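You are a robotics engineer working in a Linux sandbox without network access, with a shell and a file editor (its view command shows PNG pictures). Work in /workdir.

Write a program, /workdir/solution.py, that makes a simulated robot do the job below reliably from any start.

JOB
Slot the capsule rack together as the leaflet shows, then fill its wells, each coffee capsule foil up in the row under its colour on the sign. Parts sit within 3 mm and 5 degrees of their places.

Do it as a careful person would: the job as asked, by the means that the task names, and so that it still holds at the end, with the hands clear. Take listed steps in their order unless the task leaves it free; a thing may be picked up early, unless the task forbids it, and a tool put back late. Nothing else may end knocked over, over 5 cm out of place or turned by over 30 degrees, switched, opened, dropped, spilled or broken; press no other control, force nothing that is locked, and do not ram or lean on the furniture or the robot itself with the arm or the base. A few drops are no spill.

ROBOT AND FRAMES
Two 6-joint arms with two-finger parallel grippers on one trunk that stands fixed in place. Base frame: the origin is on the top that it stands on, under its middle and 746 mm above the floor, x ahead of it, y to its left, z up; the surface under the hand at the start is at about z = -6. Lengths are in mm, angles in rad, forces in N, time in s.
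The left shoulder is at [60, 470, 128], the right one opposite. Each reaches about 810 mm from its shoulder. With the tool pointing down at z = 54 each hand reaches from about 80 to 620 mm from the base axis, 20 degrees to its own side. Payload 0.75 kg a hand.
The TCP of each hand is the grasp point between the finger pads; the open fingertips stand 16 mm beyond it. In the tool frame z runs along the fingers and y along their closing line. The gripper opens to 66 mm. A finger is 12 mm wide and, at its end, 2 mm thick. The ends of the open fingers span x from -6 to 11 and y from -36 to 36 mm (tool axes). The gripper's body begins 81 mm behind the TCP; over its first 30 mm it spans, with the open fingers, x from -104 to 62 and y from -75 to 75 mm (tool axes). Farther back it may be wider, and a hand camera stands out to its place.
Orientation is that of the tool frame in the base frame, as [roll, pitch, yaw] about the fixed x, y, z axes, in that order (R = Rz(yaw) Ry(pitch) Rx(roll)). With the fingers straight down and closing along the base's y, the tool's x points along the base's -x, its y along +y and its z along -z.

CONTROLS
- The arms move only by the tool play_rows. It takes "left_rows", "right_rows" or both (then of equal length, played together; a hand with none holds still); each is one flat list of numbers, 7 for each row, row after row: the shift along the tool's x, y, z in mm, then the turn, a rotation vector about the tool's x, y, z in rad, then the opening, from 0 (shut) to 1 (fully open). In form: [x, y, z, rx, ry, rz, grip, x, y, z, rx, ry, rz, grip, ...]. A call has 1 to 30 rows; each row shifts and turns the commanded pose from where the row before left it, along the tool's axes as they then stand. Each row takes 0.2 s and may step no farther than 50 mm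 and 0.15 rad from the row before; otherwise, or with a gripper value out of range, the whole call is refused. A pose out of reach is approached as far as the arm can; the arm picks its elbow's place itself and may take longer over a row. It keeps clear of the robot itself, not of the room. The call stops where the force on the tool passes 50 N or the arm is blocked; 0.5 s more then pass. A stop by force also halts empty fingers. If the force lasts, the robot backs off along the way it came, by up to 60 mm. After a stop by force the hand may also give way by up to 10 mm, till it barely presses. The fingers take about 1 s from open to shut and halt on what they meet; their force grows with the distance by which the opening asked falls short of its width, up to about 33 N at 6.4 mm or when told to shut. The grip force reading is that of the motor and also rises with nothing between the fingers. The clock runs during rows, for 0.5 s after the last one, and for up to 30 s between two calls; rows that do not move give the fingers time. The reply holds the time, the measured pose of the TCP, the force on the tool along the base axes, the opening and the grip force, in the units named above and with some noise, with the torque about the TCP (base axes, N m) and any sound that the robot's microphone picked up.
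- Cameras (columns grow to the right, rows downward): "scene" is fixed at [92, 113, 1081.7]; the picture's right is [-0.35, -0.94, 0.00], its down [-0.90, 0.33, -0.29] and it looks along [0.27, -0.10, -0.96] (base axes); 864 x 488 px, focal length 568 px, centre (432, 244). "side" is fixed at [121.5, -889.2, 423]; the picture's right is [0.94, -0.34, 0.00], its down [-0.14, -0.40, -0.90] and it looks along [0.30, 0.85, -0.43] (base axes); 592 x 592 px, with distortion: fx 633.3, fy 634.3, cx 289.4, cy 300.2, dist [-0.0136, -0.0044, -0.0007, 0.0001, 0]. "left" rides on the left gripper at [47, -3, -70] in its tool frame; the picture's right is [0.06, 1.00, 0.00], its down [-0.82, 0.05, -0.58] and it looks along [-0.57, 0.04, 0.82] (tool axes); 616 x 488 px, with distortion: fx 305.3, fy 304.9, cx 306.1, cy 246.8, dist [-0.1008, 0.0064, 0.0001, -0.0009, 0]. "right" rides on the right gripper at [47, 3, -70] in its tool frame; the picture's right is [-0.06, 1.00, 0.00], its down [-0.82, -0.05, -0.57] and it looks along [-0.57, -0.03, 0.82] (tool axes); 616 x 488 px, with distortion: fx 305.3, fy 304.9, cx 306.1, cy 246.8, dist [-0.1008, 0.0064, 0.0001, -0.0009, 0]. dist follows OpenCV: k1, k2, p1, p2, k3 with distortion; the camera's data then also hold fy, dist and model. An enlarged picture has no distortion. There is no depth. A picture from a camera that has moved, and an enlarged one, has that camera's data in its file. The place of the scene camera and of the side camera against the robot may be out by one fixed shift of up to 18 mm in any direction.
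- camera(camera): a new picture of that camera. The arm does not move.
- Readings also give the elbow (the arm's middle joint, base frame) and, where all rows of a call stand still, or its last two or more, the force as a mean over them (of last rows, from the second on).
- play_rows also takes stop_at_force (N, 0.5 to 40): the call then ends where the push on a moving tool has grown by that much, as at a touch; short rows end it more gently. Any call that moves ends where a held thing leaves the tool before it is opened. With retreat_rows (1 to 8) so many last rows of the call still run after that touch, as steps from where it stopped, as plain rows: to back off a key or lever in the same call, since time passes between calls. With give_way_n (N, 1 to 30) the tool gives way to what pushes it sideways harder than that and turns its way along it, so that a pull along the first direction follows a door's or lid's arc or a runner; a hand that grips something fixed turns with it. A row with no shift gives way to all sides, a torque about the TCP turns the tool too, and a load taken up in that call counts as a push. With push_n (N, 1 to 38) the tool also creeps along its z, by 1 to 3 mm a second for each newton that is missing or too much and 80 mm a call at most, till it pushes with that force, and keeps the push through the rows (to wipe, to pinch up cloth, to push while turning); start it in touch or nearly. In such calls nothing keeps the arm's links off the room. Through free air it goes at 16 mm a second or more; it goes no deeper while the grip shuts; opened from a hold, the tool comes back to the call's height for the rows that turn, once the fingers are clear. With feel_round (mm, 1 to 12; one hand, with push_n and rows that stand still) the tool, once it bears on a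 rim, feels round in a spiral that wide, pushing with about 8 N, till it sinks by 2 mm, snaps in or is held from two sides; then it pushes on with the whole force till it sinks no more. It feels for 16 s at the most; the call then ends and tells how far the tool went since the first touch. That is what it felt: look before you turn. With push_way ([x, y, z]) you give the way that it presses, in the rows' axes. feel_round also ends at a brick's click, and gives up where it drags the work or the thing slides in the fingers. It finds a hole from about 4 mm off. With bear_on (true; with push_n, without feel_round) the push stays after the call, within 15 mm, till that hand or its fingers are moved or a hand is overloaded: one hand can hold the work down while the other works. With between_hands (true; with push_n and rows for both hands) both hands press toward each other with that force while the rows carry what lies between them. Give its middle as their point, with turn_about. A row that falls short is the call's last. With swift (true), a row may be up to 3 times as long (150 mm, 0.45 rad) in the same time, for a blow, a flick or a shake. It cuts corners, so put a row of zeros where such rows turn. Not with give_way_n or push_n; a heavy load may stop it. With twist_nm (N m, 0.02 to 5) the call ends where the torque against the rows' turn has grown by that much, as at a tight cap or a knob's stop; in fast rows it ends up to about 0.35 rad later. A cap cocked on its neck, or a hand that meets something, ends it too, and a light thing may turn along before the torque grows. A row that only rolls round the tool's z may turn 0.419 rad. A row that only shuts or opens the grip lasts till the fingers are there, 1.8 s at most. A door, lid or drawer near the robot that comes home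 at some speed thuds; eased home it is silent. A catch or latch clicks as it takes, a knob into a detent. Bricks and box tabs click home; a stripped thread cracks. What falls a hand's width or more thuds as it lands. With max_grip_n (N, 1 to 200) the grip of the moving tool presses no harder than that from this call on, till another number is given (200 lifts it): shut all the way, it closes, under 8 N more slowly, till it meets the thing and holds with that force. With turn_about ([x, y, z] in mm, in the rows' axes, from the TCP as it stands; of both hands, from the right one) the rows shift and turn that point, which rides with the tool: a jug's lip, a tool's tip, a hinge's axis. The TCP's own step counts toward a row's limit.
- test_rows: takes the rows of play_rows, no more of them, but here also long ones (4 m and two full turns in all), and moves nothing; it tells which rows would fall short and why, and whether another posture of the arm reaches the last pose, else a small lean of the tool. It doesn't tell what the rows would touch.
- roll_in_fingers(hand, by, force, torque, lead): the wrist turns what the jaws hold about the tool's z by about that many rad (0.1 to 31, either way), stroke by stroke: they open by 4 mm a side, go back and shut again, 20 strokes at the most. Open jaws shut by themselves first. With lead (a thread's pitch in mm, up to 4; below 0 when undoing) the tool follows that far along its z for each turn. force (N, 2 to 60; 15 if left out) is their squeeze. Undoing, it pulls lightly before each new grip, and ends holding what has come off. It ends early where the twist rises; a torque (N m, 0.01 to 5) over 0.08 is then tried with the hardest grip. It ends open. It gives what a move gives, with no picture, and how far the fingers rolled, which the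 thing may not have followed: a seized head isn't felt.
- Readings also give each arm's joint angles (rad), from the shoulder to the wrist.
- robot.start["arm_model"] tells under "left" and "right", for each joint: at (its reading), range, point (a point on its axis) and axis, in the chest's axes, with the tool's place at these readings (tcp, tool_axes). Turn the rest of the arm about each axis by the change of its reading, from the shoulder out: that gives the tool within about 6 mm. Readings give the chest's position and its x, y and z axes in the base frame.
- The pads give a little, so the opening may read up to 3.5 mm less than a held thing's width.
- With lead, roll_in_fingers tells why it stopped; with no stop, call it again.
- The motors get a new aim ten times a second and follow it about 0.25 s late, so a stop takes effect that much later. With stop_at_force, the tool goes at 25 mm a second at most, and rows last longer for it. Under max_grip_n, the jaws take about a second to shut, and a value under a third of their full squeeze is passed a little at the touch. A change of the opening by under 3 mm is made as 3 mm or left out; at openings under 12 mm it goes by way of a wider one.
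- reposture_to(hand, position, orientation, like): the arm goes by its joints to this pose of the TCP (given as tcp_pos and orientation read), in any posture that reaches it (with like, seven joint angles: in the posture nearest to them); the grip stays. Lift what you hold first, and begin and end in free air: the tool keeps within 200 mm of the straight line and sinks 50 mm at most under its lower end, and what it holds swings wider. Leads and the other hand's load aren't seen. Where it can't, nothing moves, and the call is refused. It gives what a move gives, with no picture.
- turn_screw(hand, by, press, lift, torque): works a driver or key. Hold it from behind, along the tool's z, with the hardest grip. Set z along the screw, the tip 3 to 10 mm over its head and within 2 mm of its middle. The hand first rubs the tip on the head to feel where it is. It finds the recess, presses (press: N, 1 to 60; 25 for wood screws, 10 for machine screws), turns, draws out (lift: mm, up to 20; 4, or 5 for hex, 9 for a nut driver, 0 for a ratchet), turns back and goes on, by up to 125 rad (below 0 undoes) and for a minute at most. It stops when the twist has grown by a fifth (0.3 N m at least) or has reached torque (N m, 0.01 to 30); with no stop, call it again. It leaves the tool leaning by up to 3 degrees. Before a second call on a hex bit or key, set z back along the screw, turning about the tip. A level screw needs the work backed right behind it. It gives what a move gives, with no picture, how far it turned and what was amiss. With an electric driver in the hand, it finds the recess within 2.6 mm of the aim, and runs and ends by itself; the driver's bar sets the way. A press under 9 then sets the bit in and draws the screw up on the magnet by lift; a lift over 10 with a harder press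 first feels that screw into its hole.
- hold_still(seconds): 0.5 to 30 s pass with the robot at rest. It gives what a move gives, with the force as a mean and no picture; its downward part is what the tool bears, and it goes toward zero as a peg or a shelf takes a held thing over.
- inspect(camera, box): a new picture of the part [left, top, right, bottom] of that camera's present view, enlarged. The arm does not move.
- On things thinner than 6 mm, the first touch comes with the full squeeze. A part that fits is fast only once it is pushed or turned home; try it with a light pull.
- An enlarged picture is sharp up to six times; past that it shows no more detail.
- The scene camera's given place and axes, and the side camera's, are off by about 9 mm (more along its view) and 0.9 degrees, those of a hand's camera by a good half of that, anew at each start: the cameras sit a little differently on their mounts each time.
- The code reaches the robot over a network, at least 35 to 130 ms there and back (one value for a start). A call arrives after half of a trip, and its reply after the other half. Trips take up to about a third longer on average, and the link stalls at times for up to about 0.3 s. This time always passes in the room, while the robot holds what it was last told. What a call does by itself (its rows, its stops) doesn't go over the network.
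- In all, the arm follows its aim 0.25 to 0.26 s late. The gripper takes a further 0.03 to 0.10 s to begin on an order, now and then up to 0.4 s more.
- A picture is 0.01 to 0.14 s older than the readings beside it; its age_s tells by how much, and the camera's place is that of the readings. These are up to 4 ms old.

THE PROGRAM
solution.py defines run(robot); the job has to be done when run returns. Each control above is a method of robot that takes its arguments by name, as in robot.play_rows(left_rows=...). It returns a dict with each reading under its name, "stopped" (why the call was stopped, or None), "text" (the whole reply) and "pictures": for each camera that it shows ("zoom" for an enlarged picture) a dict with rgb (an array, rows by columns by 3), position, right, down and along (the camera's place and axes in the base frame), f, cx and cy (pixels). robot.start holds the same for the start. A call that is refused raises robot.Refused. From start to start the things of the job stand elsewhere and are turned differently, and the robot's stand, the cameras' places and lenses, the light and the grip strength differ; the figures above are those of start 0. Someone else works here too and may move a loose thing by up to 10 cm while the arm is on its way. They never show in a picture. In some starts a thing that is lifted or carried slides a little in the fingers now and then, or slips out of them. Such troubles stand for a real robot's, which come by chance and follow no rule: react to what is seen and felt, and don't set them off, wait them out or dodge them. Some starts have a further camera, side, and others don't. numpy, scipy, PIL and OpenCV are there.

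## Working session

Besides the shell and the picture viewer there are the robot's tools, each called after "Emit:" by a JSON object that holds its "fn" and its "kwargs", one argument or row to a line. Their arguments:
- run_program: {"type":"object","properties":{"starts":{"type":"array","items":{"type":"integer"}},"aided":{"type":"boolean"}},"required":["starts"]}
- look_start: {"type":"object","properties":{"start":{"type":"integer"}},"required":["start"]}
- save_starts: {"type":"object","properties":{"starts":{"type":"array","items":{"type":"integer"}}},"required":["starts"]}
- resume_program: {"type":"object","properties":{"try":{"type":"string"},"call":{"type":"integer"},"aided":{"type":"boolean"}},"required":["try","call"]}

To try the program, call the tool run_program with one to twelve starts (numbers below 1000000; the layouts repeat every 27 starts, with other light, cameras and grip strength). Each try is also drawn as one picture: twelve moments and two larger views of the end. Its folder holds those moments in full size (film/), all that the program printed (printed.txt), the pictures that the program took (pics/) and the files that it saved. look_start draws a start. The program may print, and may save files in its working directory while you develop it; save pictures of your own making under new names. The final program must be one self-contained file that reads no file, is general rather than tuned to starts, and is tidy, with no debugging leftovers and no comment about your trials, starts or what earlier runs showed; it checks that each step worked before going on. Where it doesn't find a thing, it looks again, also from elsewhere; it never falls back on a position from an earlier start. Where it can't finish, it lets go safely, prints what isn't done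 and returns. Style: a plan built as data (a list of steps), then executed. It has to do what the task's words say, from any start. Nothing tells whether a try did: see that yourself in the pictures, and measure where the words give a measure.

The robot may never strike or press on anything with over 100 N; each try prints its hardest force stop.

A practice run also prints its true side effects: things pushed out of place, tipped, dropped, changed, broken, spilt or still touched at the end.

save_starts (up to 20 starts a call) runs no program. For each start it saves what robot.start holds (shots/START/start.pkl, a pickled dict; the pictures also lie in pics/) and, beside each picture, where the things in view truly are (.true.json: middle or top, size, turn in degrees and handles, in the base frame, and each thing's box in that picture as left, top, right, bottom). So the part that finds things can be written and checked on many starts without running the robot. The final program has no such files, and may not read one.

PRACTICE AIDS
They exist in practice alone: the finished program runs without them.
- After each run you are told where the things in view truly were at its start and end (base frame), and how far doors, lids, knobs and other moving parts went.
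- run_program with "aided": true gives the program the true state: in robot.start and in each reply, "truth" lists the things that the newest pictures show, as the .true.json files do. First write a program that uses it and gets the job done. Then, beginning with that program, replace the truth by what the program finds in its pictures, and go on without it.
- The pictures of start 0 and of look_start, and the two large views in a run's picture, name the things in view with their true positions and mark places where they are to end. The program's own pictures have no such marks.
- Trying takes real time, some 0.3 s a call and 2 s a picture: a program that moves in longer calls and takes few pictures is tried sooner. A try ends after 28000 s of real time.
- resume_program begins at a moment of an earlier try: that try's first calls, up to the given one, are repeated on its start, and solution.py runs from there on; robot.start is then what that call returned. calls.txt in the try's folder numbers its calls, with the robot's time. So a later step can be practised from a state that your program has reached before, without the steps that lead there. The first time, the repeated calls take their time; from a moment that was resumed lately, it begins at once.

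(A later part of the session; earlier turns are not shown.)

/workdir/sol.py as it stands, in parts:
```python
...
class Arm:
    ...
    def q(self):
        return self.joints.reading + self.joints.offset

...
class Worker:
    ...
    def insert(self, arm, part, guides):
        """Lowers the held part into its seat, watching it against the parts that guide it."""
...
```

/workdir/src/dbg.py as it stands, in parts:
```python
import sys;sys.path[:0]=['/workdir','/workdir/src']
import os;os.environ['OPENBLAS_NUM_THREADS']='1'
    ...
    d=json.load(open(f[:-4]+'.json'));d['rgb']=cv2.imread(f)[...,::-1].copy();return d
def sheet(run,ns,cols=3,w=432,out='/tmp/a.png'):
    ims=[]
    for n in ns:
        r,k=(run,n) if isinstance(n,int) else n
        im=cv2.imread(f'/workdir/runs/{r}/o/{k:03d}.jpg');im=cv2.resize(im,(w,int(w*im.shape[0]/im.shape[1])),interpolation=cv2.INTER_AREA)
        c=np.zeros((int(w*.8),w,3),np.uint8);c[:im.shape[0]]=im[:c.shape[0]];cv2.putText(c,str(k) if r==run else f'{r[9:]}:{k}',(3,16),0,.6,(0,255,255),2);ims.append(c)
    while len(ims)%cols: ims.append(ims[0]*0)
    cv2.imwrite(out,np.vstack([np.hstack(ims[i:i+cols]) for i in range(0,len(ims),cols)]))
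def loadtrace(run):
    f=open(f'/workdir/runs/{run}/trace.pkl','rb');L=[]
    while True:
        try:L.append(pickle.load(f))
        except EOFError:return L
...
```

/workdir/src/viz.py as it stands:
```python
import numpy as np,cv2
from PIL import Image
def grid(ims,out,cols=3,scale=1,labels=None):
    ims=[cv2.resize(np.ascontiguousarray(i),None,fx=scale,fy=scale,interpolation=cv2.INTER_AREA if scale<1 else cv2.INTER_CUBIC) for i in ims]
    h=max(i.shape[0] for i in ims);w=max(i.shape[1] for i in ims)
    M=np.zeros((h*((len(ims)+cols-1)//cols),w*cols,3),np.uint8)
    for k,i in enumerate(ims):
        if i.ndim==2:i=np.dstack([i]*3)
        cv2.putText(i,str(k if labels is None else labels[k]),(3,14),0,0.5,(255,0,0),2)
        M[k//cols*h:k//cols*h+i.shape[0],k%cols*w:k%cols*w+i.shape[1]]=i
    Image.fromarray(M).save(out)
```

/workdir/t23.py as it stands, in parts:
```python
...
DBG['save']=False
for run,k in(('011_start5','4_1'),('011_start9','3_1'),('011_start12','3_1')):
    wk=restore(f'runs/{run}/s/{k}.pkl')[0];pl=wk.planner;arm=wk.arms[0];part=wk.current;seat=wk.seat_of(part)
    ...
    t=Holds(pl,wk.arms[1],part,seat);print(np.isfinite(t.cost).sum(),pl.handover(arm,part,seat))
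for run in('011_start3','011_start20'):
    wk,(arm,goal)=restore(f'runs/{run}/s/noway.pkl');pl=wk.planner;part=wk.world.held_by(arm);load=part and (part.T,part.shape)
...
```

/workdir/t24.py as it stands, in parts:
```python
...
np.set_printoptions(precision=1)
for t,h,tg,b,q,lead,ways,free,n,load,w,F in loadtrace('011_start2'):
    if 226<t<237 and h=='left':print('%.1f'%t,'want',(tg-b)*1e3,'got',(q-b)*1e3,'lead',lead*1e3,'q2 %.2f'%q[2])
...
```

Emit:
{"fn": "run_program", "kwargs": {
  "starts": [2]
}}

```text
start 2: the program ran to its end; ended at 120 s after 121 calls; force stops 0; side effects: none; picture: runs/012_start2/film.png
truly, at the start (base frame, mm): slate foot middle [431.0, 45.0, 7.0], turned -90.0 degrees; stepped side middle [570.0, 344.0, 88.0], turned -91.0 degrees; stepped side middle [524.0, 345.0, 88.0], turned -91.0 degrees; cross rail middle [438.0, 346.0, 23.0], turned -91.0 degrees; flavour sign middle [480.0, 345.0, 39.0], turned -91.0 degrees; capsule shelf middle [259.0, 410.0, 8.0], turned 32.0 degrees; coffee capsule middle [422.0, -159.0, 12.0], turned -91.0 degrees; coffee capsule middle [419.0, -307.0, 12.0], turned 3.0 degrees; coffee capsule middle [420.0, -233.0, 12.0], turned -44.0 degrees; capsule shelf middle [200.0, 248.0, 6.0], turned 13.0 degrees; coffee capsule middle [488.0, -234.0, 12.0], turned 144.0 degrees; coffee capsule middle [558.0, -161.0, 12.0], turned -75.0 degrees; coffee capsule middle [490.0, -160.0, 12.0], turned 97.0 degrees; capsule shelf middle [348.0, -267.0, 8.0], turned -92.0 degrees; coffee capsule middle [486.0, -382.0, 12.0], turned -122.0 degrees; coffee capsule middle [418.0, -381.0, 12.0], turned 50.0 degrees
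truly, at the end (base frame, mm): slate foot middle [431.0, 45.0, 7.0], turned -90.0 degrees; stepped side middle [570.0, 344.0, 88.0], turned -91.0 degrees; stepped side middle [524.0, 345.0, 88.0], turned -91.0 degrees; cross rail middle [438.0, 346.0, 23.0], turned -91.0 degrees; flavour sign middle [480.0, 345.0, 39.0], turned -91.0 degrees; capsule shelf middle [259.0, 410.0, 8.0], turned 32.0 degrees; coffee capsule middle [422.0, -159.0, 12.0], turned -91.0 degrees; coffee capsule middle [419.0, -307.0, 12.0], turned 3.0 degrees; coffee capsule middle [420.0, -233.0, 12.0], turned -44.0 degrees; capsule shelf middle [200.0, 248.0, 6.0], turned 13.0 degrees; coffee capsule middle [488.0, -234.0, 12.0], turned 144.0 degrees; coffee capsule middle [558.0, -161.0, 12.0], turned -75.0 degrees; coffee capsule middle [490.0, -160.0, 12.0], turned 97.0 degrees; capsule shelf middle [348.0, -267.0, 8.0], turned -92.0 degrees; coffee capsule middle [486.0, -382.0, 12.0], turned -122.0 degrees; coffee capsule middle [418.0, -381.0, 12.0], turned 50.0 degrees
```

```bash
cd /workdir && python - <<'E'
import pickle,numpy as np,itertools
np.set_printoptions(precision=0,suppress=True,linewidth=200)
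O=pickle.load(open('runs/012_start2/out.pkl','rb'));c0=O[0][1]
print(O[0][2]*1e3,O[0][3]*1e3)
for tag,g in itertools.groupby(O,lambda o:o[0]):
    g=list(g);Q=np.array([(o[2]-c0)*1e3 for o in g]);A=np.array([o[3] for o in g])*1e3
    print(tag,'dt %.2f'%np.diff([o[4] for o in g]).mean())
    js=range(6) if len(g)<10 else [int(tag[3])]
    print('  ',' | '.join(' '.join('%d'%round(v) for v in Q[:,j]) for j in js))
E
```

```text
[-500.  739.  596.   -0. 1293.   -2.] [ 499.  742.    0.  593.    0. 1295.    2.]
zero dt 0.81
   0 0 0 0 0 0 0 0 | 2 2 2 2 2 2 2 2 | 27 27 27 27 27 27 27 27 | 0 0 0 0 0 0 0 0 | -7 -7 -7 -7 -7 -7 -7 -7 | -2 -2 -2 -2 -2 -2 -2 -2
tiny dt 0.80
   0 0 0 0 0 0 0 0 | 2 4 4 4 11 8 12 18 | 27 22 22 22 10 17 8 -5 | 0 0 0 0 0 0 0 0 | -7 -3 -3 -3 4 -2 5 12 | -2 -2 -2 -2 -2 -2 -2 -2
roll dt 0.86
   0 0 0 -1 0 0 0 0 | 18 17 15 21 20 16 17 20 | -6 -5 2 -12 -5 14 18 11 | 0 -1 -1 0 1 0 0 1 | 13 8 6 13 10 -4 -6 0 | -2 16 11 18 3 15 10 14
sh1 dt 0.81
   0 0 0 2 2 2 2 1 | 21 20 25 25 29 23 19 24 | -36 -31 -40 -34 -70 -29 -14 -24 | 1 1 1 1 0 1 0 -1 | 25 22 30 22 45 21 13 23 | 0 0 0 1 2 1 1 1
sh8 dt 2.23
   0 1 1 0 1 -1 -1 -1 | 13 11 9 13 10 -1 -12 -13 | 2 20 10 3 8 37 54 60 | -1 -1 -1 -1 -1 0 0 1 | 4 -8 -3 9 9 -10 -22 -28 | 1 1 2 1 2 1 0 -1
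sh1z dt 1.60
   -1 0 -1 0 1 0 1 0 | -16 -11 -18 -13 -14 -15 -20 -21 | 53 45 59 53 52 62 59 66 | 2 2 1 -1 -2 1 -1 2 | -21 -11 -23 -17 -18 -29 -25 -29 | -1 0 0 1 1 0 1 -1
rep0 dt 0.80
   0 0 0 0 0 0 | 9 9 9 9 9 9 | 12 11 11 11 11 11 | 2 2 2 2 2 2 | 0 1 1 1 1 1 | -1 -1 -1 -1 -1 -1
repsh dt 0.87
   0 0 1 1 1 0 1 1 | 11 7 10 6 7 14 16 12 | 8 17 5 11 -1 2 2 10 | 1 2 0 2 -1 2 -1 2 | -1 -11 7 -1 11 9 5 1 | 0 -1 -1 0 1 0 1 0
rep0s dt 0.81
   1 1 2 4 4 7 9 13 15 16 16 16 16 13 11 7 7 5 2
rep2s dt 0.81
   22 21 23 26 14 22 32 38 42 54 46 29 20 20 18 13 10 8 0
rep4s dt 0.80
   11 11 11 11 3 3 3 13 12 12 13 13 22 21 21 13 13 14 2
```

```bash
cd /workdir && cat > t25.py <<'E'
import sys;sys.path.insert(0,'/workdir/src')
from dbg import *
import matplotlib;matplotlib.use('Agg');import matplotlib.pyplot as plt
fig,ax=plt.subplots(4,3,figsize=(14,10))
for c,(run,hand) in enumerate((('011_start1','left'),('011_start2','left'),('011_start20','left'))):
    L=[x for x in loadtrace(run) if x[1]==hand];i=np.arange(len(L))
    lead=np.array([x[5] for x in L])*1e3;mv=np.array([(x[4]-x[3]) for x in L])*1e3;w=np.array([x[6] for x in L]);fr=np.array([x[7] for x in L]);q=np.array([x[4] for x in L])
    for r,j in enumerate((0,1,2,4)):
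        for s,col in((1,'r'),(-1,'b')):
            m=fr&(w[:,j]==s)&(mv[:,j]*s>2);ax[r,c].plot(i[m],lead[m,j],col+'.')
        ax[r,c].set_title(f'{run} j{j}');ax[r,c].grid()
    ax[2,c].plot(i,q[:,2]*20,'k',lw=.5);ax[2,c].set_ylim(-50,50);ax[3,c].set_ylim(-25,25);ax[1,c].set_ylim(-70,30);ax[0,c].set_ylim(-10,10)
plt.tight_layout();plt.savefig('/tmp/a.png',dpi=85)
E
python t25.py
```

```text
Traceback (most recent call last):
  File "/workdir/t25.py", line 3, in <module>
    import matplotlib;matplotlib.use('Agg');import matplotlib.pyplot as plt
    ^^^^^^^^^^^^^^^^^
ModuleNotFoundError: No module named 'matplotlib'
```

View /tmp/a.png

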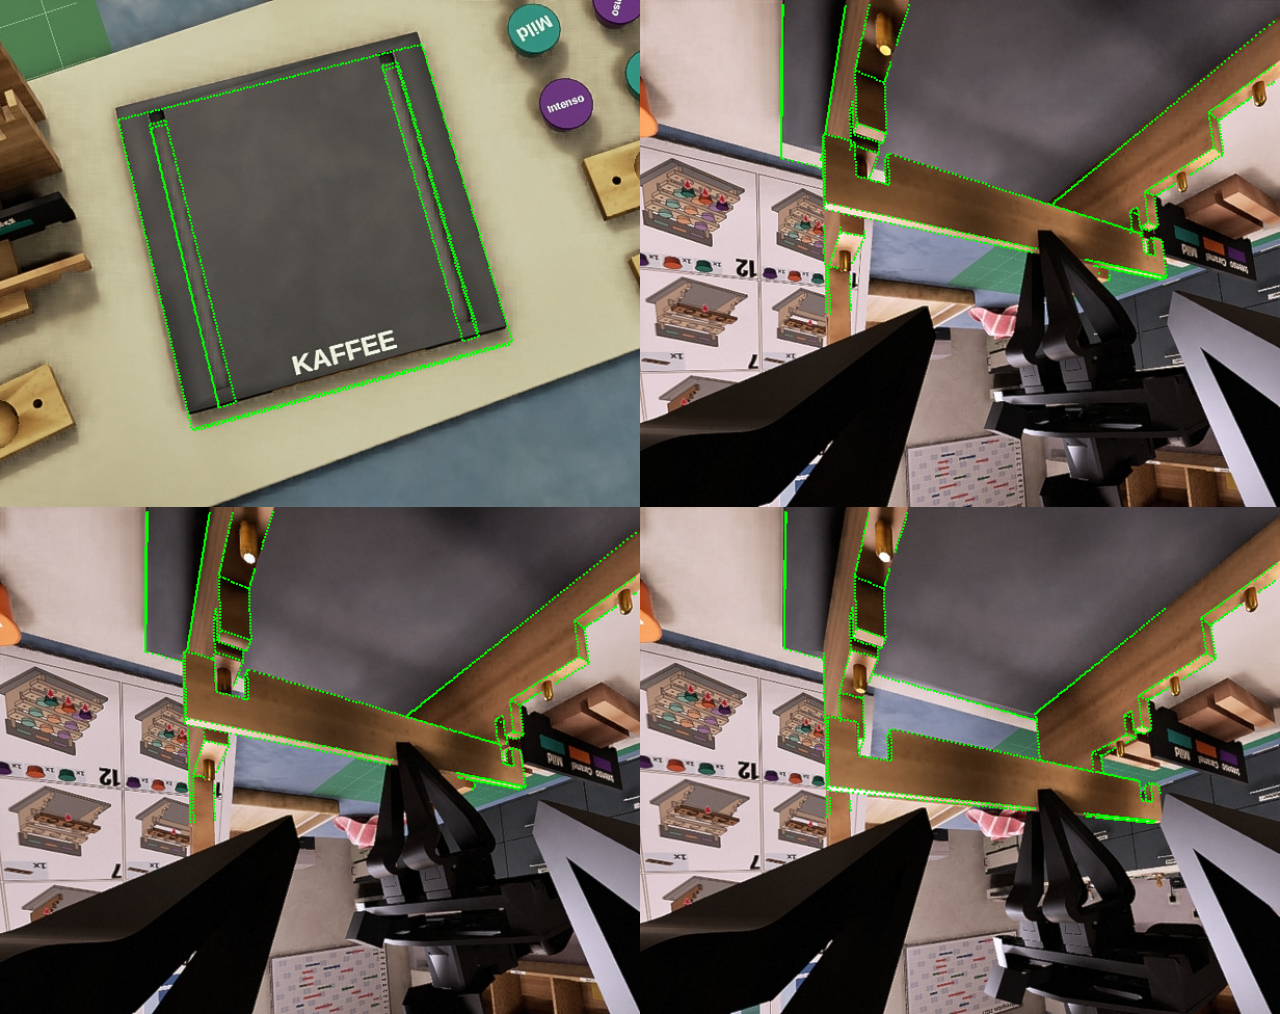

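```bash
cd /workdir && ls && wc -l p/*.py
```

```text
build.py
e1.py
e2.py
ed.py
lg
mock.py
mont.py
opt.json
p
pics
runs
sh
shots
sol.py
solution.py
src
start0
t1.py
t10.py
t11.py
t12.py
t13.py
t14.py
t15.py
t16.py
t17.py
t18.py
t19.py
t2.py
t20.py
t21.py
t22.py
t23.py
t24.py
t25.py
t3.py
t4.py
t5.py
t6.py
t7.py
t8.py
tr.py
v
  133 p/a_geometry.py
  178 p/b_shapes.py
  125 p/c_belief.py
  247 p/d_vision.py
  200 p/e_arm.py
  228 p/f_world.py
  278 p/g_planner.py
  360 p/h_skills.py
   45 p/i_plan.py
   56 p/z_dbg.py
 1850 total
```

```bash
cd /workdir && cat p/a_geometry.py p/b_shapes.py p/c_belief.py
```

```text
"""Slots the capsule rack together and fills its wells.

Edge models of the parts are fitted to the pictures. One Kalman filter holds the poses of all
parts together with the errors of the cameras and of the joint readings, so that a part in the
hand can be steered against its seat. Lengths are in mm, angles in rad, poses are 4 x 4 matrices.
"""
import collections
import functools
import itertools

import cv2
import numpy as np
from scipy.linalg import block_diag
from scipy.spatial import cKDTree
from scipy.spatial.transform import Rotation

# ---------------------------------------------------------------------------------- geometry

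X, Y, Z = 0, 1, 2
I4 = np.eye(4)
norm = np.linalg.norm


def turn(axis, angle):
    """Rotation about a coordinate axis; an array of angles gives an array of poses."""
    T = np.tile(I4, np.shape(angle) + (1, 1))
    i, j = (axis + 1) % 3, (axis + 2) % 3
    T[..., i, i] = T[..., j, j] = np.cos(angle)
    T[..., j, i] = np.sin(angle)
    T[..., i, j] = -T[..., j, i]
    return T


def shift(x=0.0, y=0.0, z=0.0):
    p = np.stack(np.broadcast_arrays(x, y, z), -1)
    T = np.tile(I4, p.shape[:-1] + (1, 1))
    T[..., :3, 3] = p
    return T


def inv(T):
    return np.linalg.inv(T)


def apply(T, points):
    moved = np.asarray(points, float) @ np.swapaxes(T[..., :3, :3], -1, -2)
    return moved + (T[..., None, :3, 3] if np.ndim(points) > 1 else T[..., :3, 3])


def exp6(v):
    """Pose from a shift and a rotation vector."""
    v = np.asarray(v, float)
    T = shift(v[..., 0], v[..., 1], v[..., 2])
    T[..., :3, :3] = Rotation.from_rotvec(v[..., 3:]).as_matrix()
    return T


def log6(T):
    return np.concatenate([T[..., :3, 3], Rotation.from_matrix(T[..., :3, :3]).as_rotvec()], -1)


def adjoint(T):
    """Maps a small motion given in the frame T to the frame that T is given in."""
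    R, (x, y, z) = T[:3, :3], T[:3, 3]
    A = np.zeros((6, 6))
    A[:3, :3] = A[3:, 3:] = R
    A[:3, 3:] = np.array([[0, -z, y], [z, 0, -x], [-y, x, 0]]) @ R
    return A


def spread(shifts, turns):
    """Covariance of a pose from its standard deviations."""
    return np.diag(np.r_[np.ones(3) * shifts, np.ones(3) * turns] ** 2)


def unit(v):
    return v / (norm(v, axis=-1, keepdims=True) + 1e-12)


def yaw_of(T):
    return np.arctan2(T[1, 0], T[0, 0])


# -------------------------------------------------------------------------------- kinematics

SHOULDER = {"left": shift(60, 470, 128), "right": shift(60, -470, 128)}
HAND_CAMERA = {"left": exp6([48.24, -2.71, -70.75, -0.49, -0.4615, 1.4595]),
               "right": exp6([46.98, 3.28, -69.61, -0.4691, -0.4983, 1.5748])}
LINK, ELBOW_SET, HAND = 300.0, 60.0, 199.8
# The joint ranges that are used: short of the stops, of a straight elbow and of a straight wrist.
Q_LOW = np.array([-2.2, -1.7, 0.42, -2.2, 0.22, -2.98])
Q_HIGH = np.array([2.2, 1.19, 3.0, 2.2, 2.1, 2.98])
DOWN = turn(Y, np.pi)


def link_frames(hand, q):
    """The frames after each of the six joints, and last that of the tool."""
    steps = (I4, I4, shift(ELBOW_SET, 0, LINK), shift(z=LINK), I4, I4)
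    T, frames = SHOULDER[hand], []
    for j, axis in enumerate((Z, Y, Y, Z, Y, Z)):
        T = T @ steps[j] @ turn(axis, q[..., j])
        frames.append(T)
    return frames + [T @ shift(z=HAND)]


def forward(hand, q):
    return link_frames(hand, q)[-1]


def jacobian(hand, q):
    """Motion of the tool, in its own frame, for each joint."""
    *frames, tool = link_frames(hand, q)
    local = inv(tool) @ np.array(frames)
    axes = local[range(6), :3, (Z, Y, Y, Z, Y, Z)]
    return np.vstack([np.cross(local[:, :3, 3], axes).T, axes.T])


def inverse(hand, T):
    """Joint angles for tool poses; a pose out of reach gives a straight elbow."""
    w = T[..., :3, 3] - HAND * T[..., :3, 2] - SHOULDER[hand][:3, 3]
    upper, lean = np.hypot(ELBOW_SET, LINK), np.arctan2(ELBOW_SET, LINK)
    bend = np.arccos(np.clip(((w * w).sum(-1) - upper ** 2 - LINK ** 2) / (2 * upper * LINK), -1, 1))
    base = np.arctan2(w[..., 1], w[..., 0])
    shoulder = (np.arctan2(np.hypot(w[..., 0], w[..., 1]), w[..., 2]) - lean
                - np.arctan2(LINK * np.sin(bend), upper + LINK * np.cos(bend)))
    M = turn(Y, -shoulder - bend - lean) @ turn(Z, -base) @ T
    return np.stack([base, shoulder, bend + lean, np.arctan2(M[..., 1, 2], M[..., 0, 2]),
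                     np.arccos(np.clip(M[..., 2, 2], -1, 1)), np.arctan2(M[..., 2, 1], -M[..., 2, 0])], -1)


def leeway(q):
    """How far the joints are inside their ranges; below zero the posture is not used."""
    return np.minimum(q - Q_LOW, Q_HIGH - q).min(-1)
# ------------------------------------------------------------------------------------ shapes

class Shape:
    """A solid made of boxes (low corner, high corner), and the edges that show in pictures."""

    def __init__(self, boxes, edges=()):
        self.boxes = np.sort(np.array(boxes, float), axis=1)
        self.edges = np.array(edges, float).reshape(-1, 2, 3)
        self.bounds = np.array([self.boxes[:, 0].min(0), self.boxes[:, 1].max(0)])
        self.corners = np.array(list(itertools.product(*self.bounds.T)))

    def edges_from(self, eye):
        return self.edges

    @functools.cache
    def points(self, step):
        grids = [[np.linspace(a, b, 2 + int((b - a) / step)) for a, b in box.T] for box in self.boxes]
        return np.array([p for grid in grids for p in itertools.product(*grid)])

    def excess(self, points):
        return np.maximum(self.boxes[:, 0] - points[:, None], points[:, None] - self.boxes[:, 1])

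    def distance(self, points):
        """Signed distance of points from the solid."""
        out = self.excess(points)
        return (norm(np.maximum(out, 0), axis=2) + np.minimum(out.max(2), 0)).min(1)

    def crossing(self, eye, rays, grow):
        return slab_crossing(self.boxes, eye, rays, grow)

    def hides(self, eye, points, grow):
        """Which points the solid, grown by so much, hides from the eye."""
        rays = points - eye + 1e-9
        enter, leave = slab_crossing(self.bounds[None], eye, rays, grow)
        hidden = (enter < leave)[:, 0]
        if hidden.any():
            enter, leave = self.crossing(eye, rays[hidden], grow)
            hidden[hidden] = (enter < leave).any(1)
        return hidden


class CapsuleShape(Shape):
    """A cone with a rim; its boxes stand for the cylinders inside them."""
    BASE, NECK, RIM = 16.3, 19.0, 21.5
    ATTITUDES = np.array([turn(Z, 2 * np.pi * k / n) @ turn(X, tilt) for tilt, n in
                          ((0, 1), (0.4, 8), (0.85, 12), (1.35, 16), (1.8, 16), (2.7, 8), (np.pi, 1)) for k in range(n)])

    def __init__(self):
        tiers = (self.RIM - 0.2, 11, 12), (self.BASE + 1.1, 0, 11), (self.BASE - 0.3, -12, 0)
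        super().__init__([[(-r, -r, a), (r, r, b)] for r, a, b in tiers], circle(0, 12, self.RIM, 32))
        self.corners = np.array(circle(0, 12, self.RIM, 12) + circle(0, -12, self.BASE, 12))[:, 0]

    def excess(self, points):
        radial = np.hypot(points[:, :1], points[:, 1:2]) - self.boxes[:, 1, 0]
        return np.stack([radial, super().excess(points)[..., Z]], -1)

    def crossing(self, eye, rays, grow):
        enter, leave = super().crossing(eye, rays, grow)
        a = (rays[:, :2] ** 2).sum(1, keepdims=True)
        middle = -rays[:, :2] @ eye[:2, None] / a
        half = np.sqrt(np.maximum(middle ** 2 - (eye[:2] @ eye[:2] - (self.boxes[:, 1, 0] + grow) ** 2) / a, 0))
        return np.maximum(enter, middle - half), np.minimum(leave, middle + half)

    def edges_from(self, eye):
        """The rim, and the outline of the cone as the eye sees it."""
        radius = self.BASE + (self.NECK - self.BASE) * (eye[Z] + 12) / 23
        graze = np.clip(radius / (np.hypot(eye[X], eye[Y]) + 1e-9), -1, 1)
        towards, half = np.arctan2(eye[Y], eye[X]), np.arccos(graze)
        edges = list(self.edges)
        if abs(graze) < 0.95:
            edges += list(apply(turn(Z, towards + np.array([-half, half])), [[self.BASE, 0, -11.8], [self.NECK, 0, 11]]))
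        if abs(graze) < 0.95 or eye[Z] < -12:
            angles = np.linspace(-np.pi, np.pi, 25) if eye[Z] < -12 else np.linspace(-half, half, 13)
            edges += itertools.pairwise(apply(turn(Z, towards + angles), [self.BASE, 0, -11.8]))
        return np.array(edges)


def slab_crossing(boxes, eye, rays, grow):
    """Where rays enter and leave boxes, as shares of their lengths."""
    enter, leave = 0.0, 1.0
    for k in (X, Y, Z):
        a = (boxes[:, 0, k] - grow - eye[k]) / rays[:, k, None]
        b = (boxes[:, 1, k] + grow - eye[k]) / rays[:, k, None]
        enter, leave = np.maximum(enter, np.minimum(a, b)), np.minimum(leave, np.maximum(a, b))
    return enter, leave


def loop(points):
    return list(zip(points, np.roll(points, -1, axis=0)))


def rectangle(x0, x1, y0, y1, z):
    return loop(np.array([[x0, y0, z], [x1, y0, z], [x1, y1, z], [x0, y1, z]], float))


def circle(x, z, radius, n):
    corner = radius * (1 + np.pi ** 2 / (3 * n * n))
    return loop(apply(turn(Z, np.arange(n) * 2 * np.pi / n), [corner, 0, z]) + [x, 0, 0])


def board(cuts, heights, straight, half, boxes=(), edges=()):
    """An upright board: one long edge is straight, the other has these heights between the cuts."""
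    spans = list(zip(cuts, cuts[1:], heights))
    outline = [(cuts[0], straight)] + [(x, z) for a, b, z in spans for x in (a, b)] + [(cuts[-1], straight)]
    near, far = (np.array([[x, y, z] for x, z in outline], float) for y in (-half, half))
    return Shape([[(a, -half, straight), (b, half, z)] for a, b, z in spans] + list(boxes),
                 loop(near) + loop(far) + list(zip(near, far)) + list(edges))


def foot_shape():
    rim, end, a, b = 124.5, 114.4, SPAN - 6.5, SPAN + 6.5
    boxes = [[(-rim, -rim, -7), (rim, rim, -3)], [(-a, -rim, -7), (a, rim, 6.5)]]
    edges = rectangle(-rim, rim, -rim, rim, 6.5)
    for s in (-1, 1):
        boxes += [[(s * b, -rim, -7), (s * rim, rim, 6.5)], [(-rim, s * end, -7), (rim, s * rim, 6.5)]]
        edges += rectangle(s * a, s * b, -end, end, 7) + rectangle(s * a, s * b, -end, end, -2.8)
    return Shape(boxes, edges + rectangle(-rim, rim, -rim, rim, -6.7))


# Each part has its origin in its middle. The rack's front, with the lettering, is the foot's -y.
SPAN = 95.0
PINS, TREADS = (-88, -36, 16, 68), (-47, -23, 1, 25)
RAIL_SLOT, SIGN_SLOT = 1.0, 104.0
WELLS, WELL_DEPTH = (-60, 0, 60), 12.0
NOTCHED = (-112.8, -SPAN - 6.6, -SPAN + 6.6, SPAN - 6.6, SPAN + 6.6, 112.8)
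PATCHES = np.array([[(x - 24.2, -3, -5), (x + 24.2, -3, -5), (x + 24.2, -3, 9.5), (x - 24.2, -3, 9.5)]
                    for x in WELLS])

FOOT = foot_shape()
SIDE = board((-113.8, -62, -10, RAIL_SLOT - 3.6, RAIL_SLOT + 3.6, 42, 94, SIGN_SLOT - 3.6, SIGN_SLOT + 3.6, 113.8),
             (-47, -23, 1, -15, 1, 25, 80, 56, 80), -79.7, 5.8,
             boxes=[[(x - 3, -3, z), (x + 3, 3, z + 12)] for x, z in zip(PINS, TREADS)])
RAIL = board(NOTCHED, (-14.8, 0, -14.8, 0, -14.8), 14.8, 2.8)
SIGN = board(NOTCHED, (-30.8, -23, -30.8, -23, -30.8), 30.8, 2.8, edges=[e for p in PATCHES for e in loop(p)])
SHELF = board((-112.7, 112.7), (7.7,), -7.7, 24.7,
              edges=[e for x in WELLS for e in circle(x, 8, 18.75, 24)]
              + [e for x in (-SPAN, SPAN) for e in circle(x, 8, 3.7, 10)])
CAPSULE = CapsuleShape()
HOLDER = Shape([[(-60, -85, 0), (60, 88, 19.7)]], rectangle(-60, 60, -85, 88, 19.7))
MAT_THICKNESS = 8.0
MAT = Shape([[(-185, -460, -MAT_THICKNESS), (185, 460, 0)]], rectangle(-184.6, 184.6, -459.4, 459.4, 0))
# The table under the mat, and the room to keep out of behind it, where the leaflet leans back.
TABLE = Shape([[(-900, -1200, -100), (900, 1200, -MAT_THICKNESS)]])
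BACKDROP = Shape([[(200 + 0.3 * z, -900, z), (900, 100, z + 40)] for z in range(0, 320, 40)])
# The upright parts as they stand in their holder.
RACKED = {"rail": (RAIL, shift(0, -66, 23)), "sign": (SIGN, shift(0, -24, 39)),
          "side 1": (SIDE, shift(0, 20, 88)), "side 2": (SIDE, shift(0, 66, 88))}
KIT = Shape([apply(T, box) for shape, T in RACKED.values() for box in shape.boxes] + list(HOLDER.boxes),
            np.vstack([apply(T, shape.edges) for shape, T in RACKED.values()]))

# A finger by sections: z, its two ends in x, and its inner and outer face counted from the opening.
FINGER = np.array([[17, -3, 8, 0, 2], [0, -9, 14, 1, 10], [-20, -17, 21, 3, 20],
                   [-45, -26, 30, 5, 27], [-72, -22, 26, 5, 27]], float)
HAND_BODY = Shape([[(-20, -75, -96), (22, 75, -70)], [(46, -10, -94), (64, 10, -74)],
                   [(-40, -30, -135), (40, 30, -85)], [(-116, -24, -137), (-40, 24, -93)]])
UPPER_ARM = Shape([[(-35, -40, 0), (35, 40, LINK)], [(0, -45, LINK - 45), (100, 45, LINK + 40)]])
FOREARM = Shape([[(-26, -26, 0), (26, 26, LINK - 90)], [(-36, -42, LINK - 90), (36, 42, LINK + 30)]])
WRIST = Shape([[(-34, -34, 0), (34, 34, 70)]])
STAND = Shape([[(-5, s * 405, -10), (125, s * 535, 175)] for s in (-1, 1)]
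              + [[(-150, s * 370, -10), (160, s * 570, 22)] for s in (-1, 1)]
              + [[(-52, -52, -10), (52, 52, 60)], [(-25, -25, 0), (25, 25, 1000)]])


def finger_section(z):
    return [np.interp(-z, -FINGER[:, 0], column) for column in FINGER[:, 1:].T]


@functools.cache
def fingers(width):
    """The fingers at an opening: as a solid, and as points on their faces."""
    levels = (17, 13, 9, 5, 0, -6, -13, -21, -32, -45, -58, -72)
    boxes, points = [], []
    for s in (-1, 1):
        for lower, z in zip(levels[:1] + levels, levels):
            x0, x1, inner, outer = finger_section(z)
            boxes.append([(x0, s * (width / 2 + inner - 1), z), (x1, s * (width / 2 + outer), lower)])
            points += [(x, s * (width / 2 + y), z) for x in np.linspace(x0, x1, 4) for y in (inner, outer)]
    return Shape(boxes), np.array(points)
# ------------------------------------------------------------------------------------ belief

class Node:
    """A frame whose pose T on its parent (None: the robot's base) is estimated."""

    def __init__(self, name, parent, T, shape=None):
        self.name, self.parent, self.T, self.shape = name, parent, T, shape
        self.block = None
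        self.colour = self.seat = None

    def pose(self):
        return self.T if self.parent is None else self.parent.pose() @ self.T

    def sensitivity(self):
        return np.eye(6)

    def correct(self, step):
        self.T = self.T @ exp6(step)

    def way_back(self):
        """A function that gives the step back to the present estimate."""
        return lambda T=self.T: log6(inv(self.T) @ T)


class Joints(Node):
    """The tool's pose as the joints give it; what is estimated is the offset of each reading."""

    def __init__(self, hand, base):
        super().__init__(hand, base, I4)
        self.reading, self.offset = np.zeros(6), np.zeros(6)

    def read(self, reading):
        self.reading = reading
        self.T = forward(self.name, reading + self.offset)

    def sensitivity(self):
        return jacobian(self.name, self.reading + self.offset)

    def correct(self, step):
        self.offset = self.offset + step
        self.read(self.reading)

    def way_back(self):
        return lambda offset=self.offset: offset - self.offset


class Belief:
    """An extended Kalman filter over a tree of frames."""
    NOISE = spread(0.1, 0.001)

    def __init__(self):
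        self.nodes, self.P = [], np.zeros((0, 0))
        self.pending = None

    def add(self, node, covariance):
        """Enters a node, or forgets all that was known of it."""
        if node.block is None:
            node.block = slice(len(self.P), len(self.P) + 6)
            self.nodes.append(node)
            self.P = block_diag(self.P, covariance)
        self.P[node.block] = self.P[:, node.block] = 0
        self.loosen(node, covariance)
        return node

    def loosen(self, node, covariance):
        self.P[node.block, node.block] += covariance

    def fade(self, node, kept, covariance):
        """Lets a small error drift toward a new one of this covariance."""
        node.T = exp6(kept * log6(node.T))
        if self.pending is not None:
            self.pending[node.block] *= kept
        self.P[node.block] *= kept
        self.P[:, node.block] *= kept
        self.loosen(node, (1 - kept ** 2) * covariance)

    def chain(self, node):
        T, J = I4, np.zeros((6, len(self.P)))
        while node is not None:
            J[:, node.block] = adjoint(inv(T)) @ node.sensitivity()
            T, node = node.T @ T, node.parent
        return T, J

    def relative(self, frame, node):
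        """The pose of a node in another's frame, and its derivative by the state."""
        (A, Ja), (B, Jb) = self.chain(frame), self.chain(node)
        T = inv(A) @ B
        return T, Jb - adjoint(inv(T)) @ Ja

    def expect(self, frame, node):
        T, J = self.relative(frame, node)
        return T, J @ self.P @ J.T + self.NOISE

    def attach(self, node, parent):
        """From now on the node moves with this parent."""
        node.T, J = self.relative(parent, node)
        node.parent = parent
        self.P[node.block] = J @ self.P
        self.P[:, node.block] = self.P @ J.T

    def update(self, frame, node, T, information, pull=np.zeros(6)):
        """Takes in a measurement, given by the curvature and the slope of its likelihood at T."""
        expected, J = self.relative(frame, node)
        cross = self.P @ J.T
        gain = cross @ np.linalg.inv(np.eye(6) + information @ (J @ cross + self.NOISE))
        self.P -= gain @ information @ cross.T
        self.P = (self.P + self.P.T) / 2
        if self.pending is None:
            self.correct(gain @ (information @ log6(inv(expected) @ T) + pull))
        else:
            self.pending += gain @ (information @ (log6(inv(expected) @ T) - J @ self.pending) + pull)

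    def correct(self, step):
        self.pending = None
        for node in self.nodes:
            node.correct(step[node.block])

    def bookmark(self):
        """A function that goes back to the present belief. The corrections then pend, so that
        the filter stays linearised about the better estimate that it has come to meanwhile."""
        P, ways = self.P.copy(), [node.way_back() for node in self.nodes]

        def rewind():
            self.P, self.pending = P, np.concatenate([way() for way in ways])
        return rewind
```

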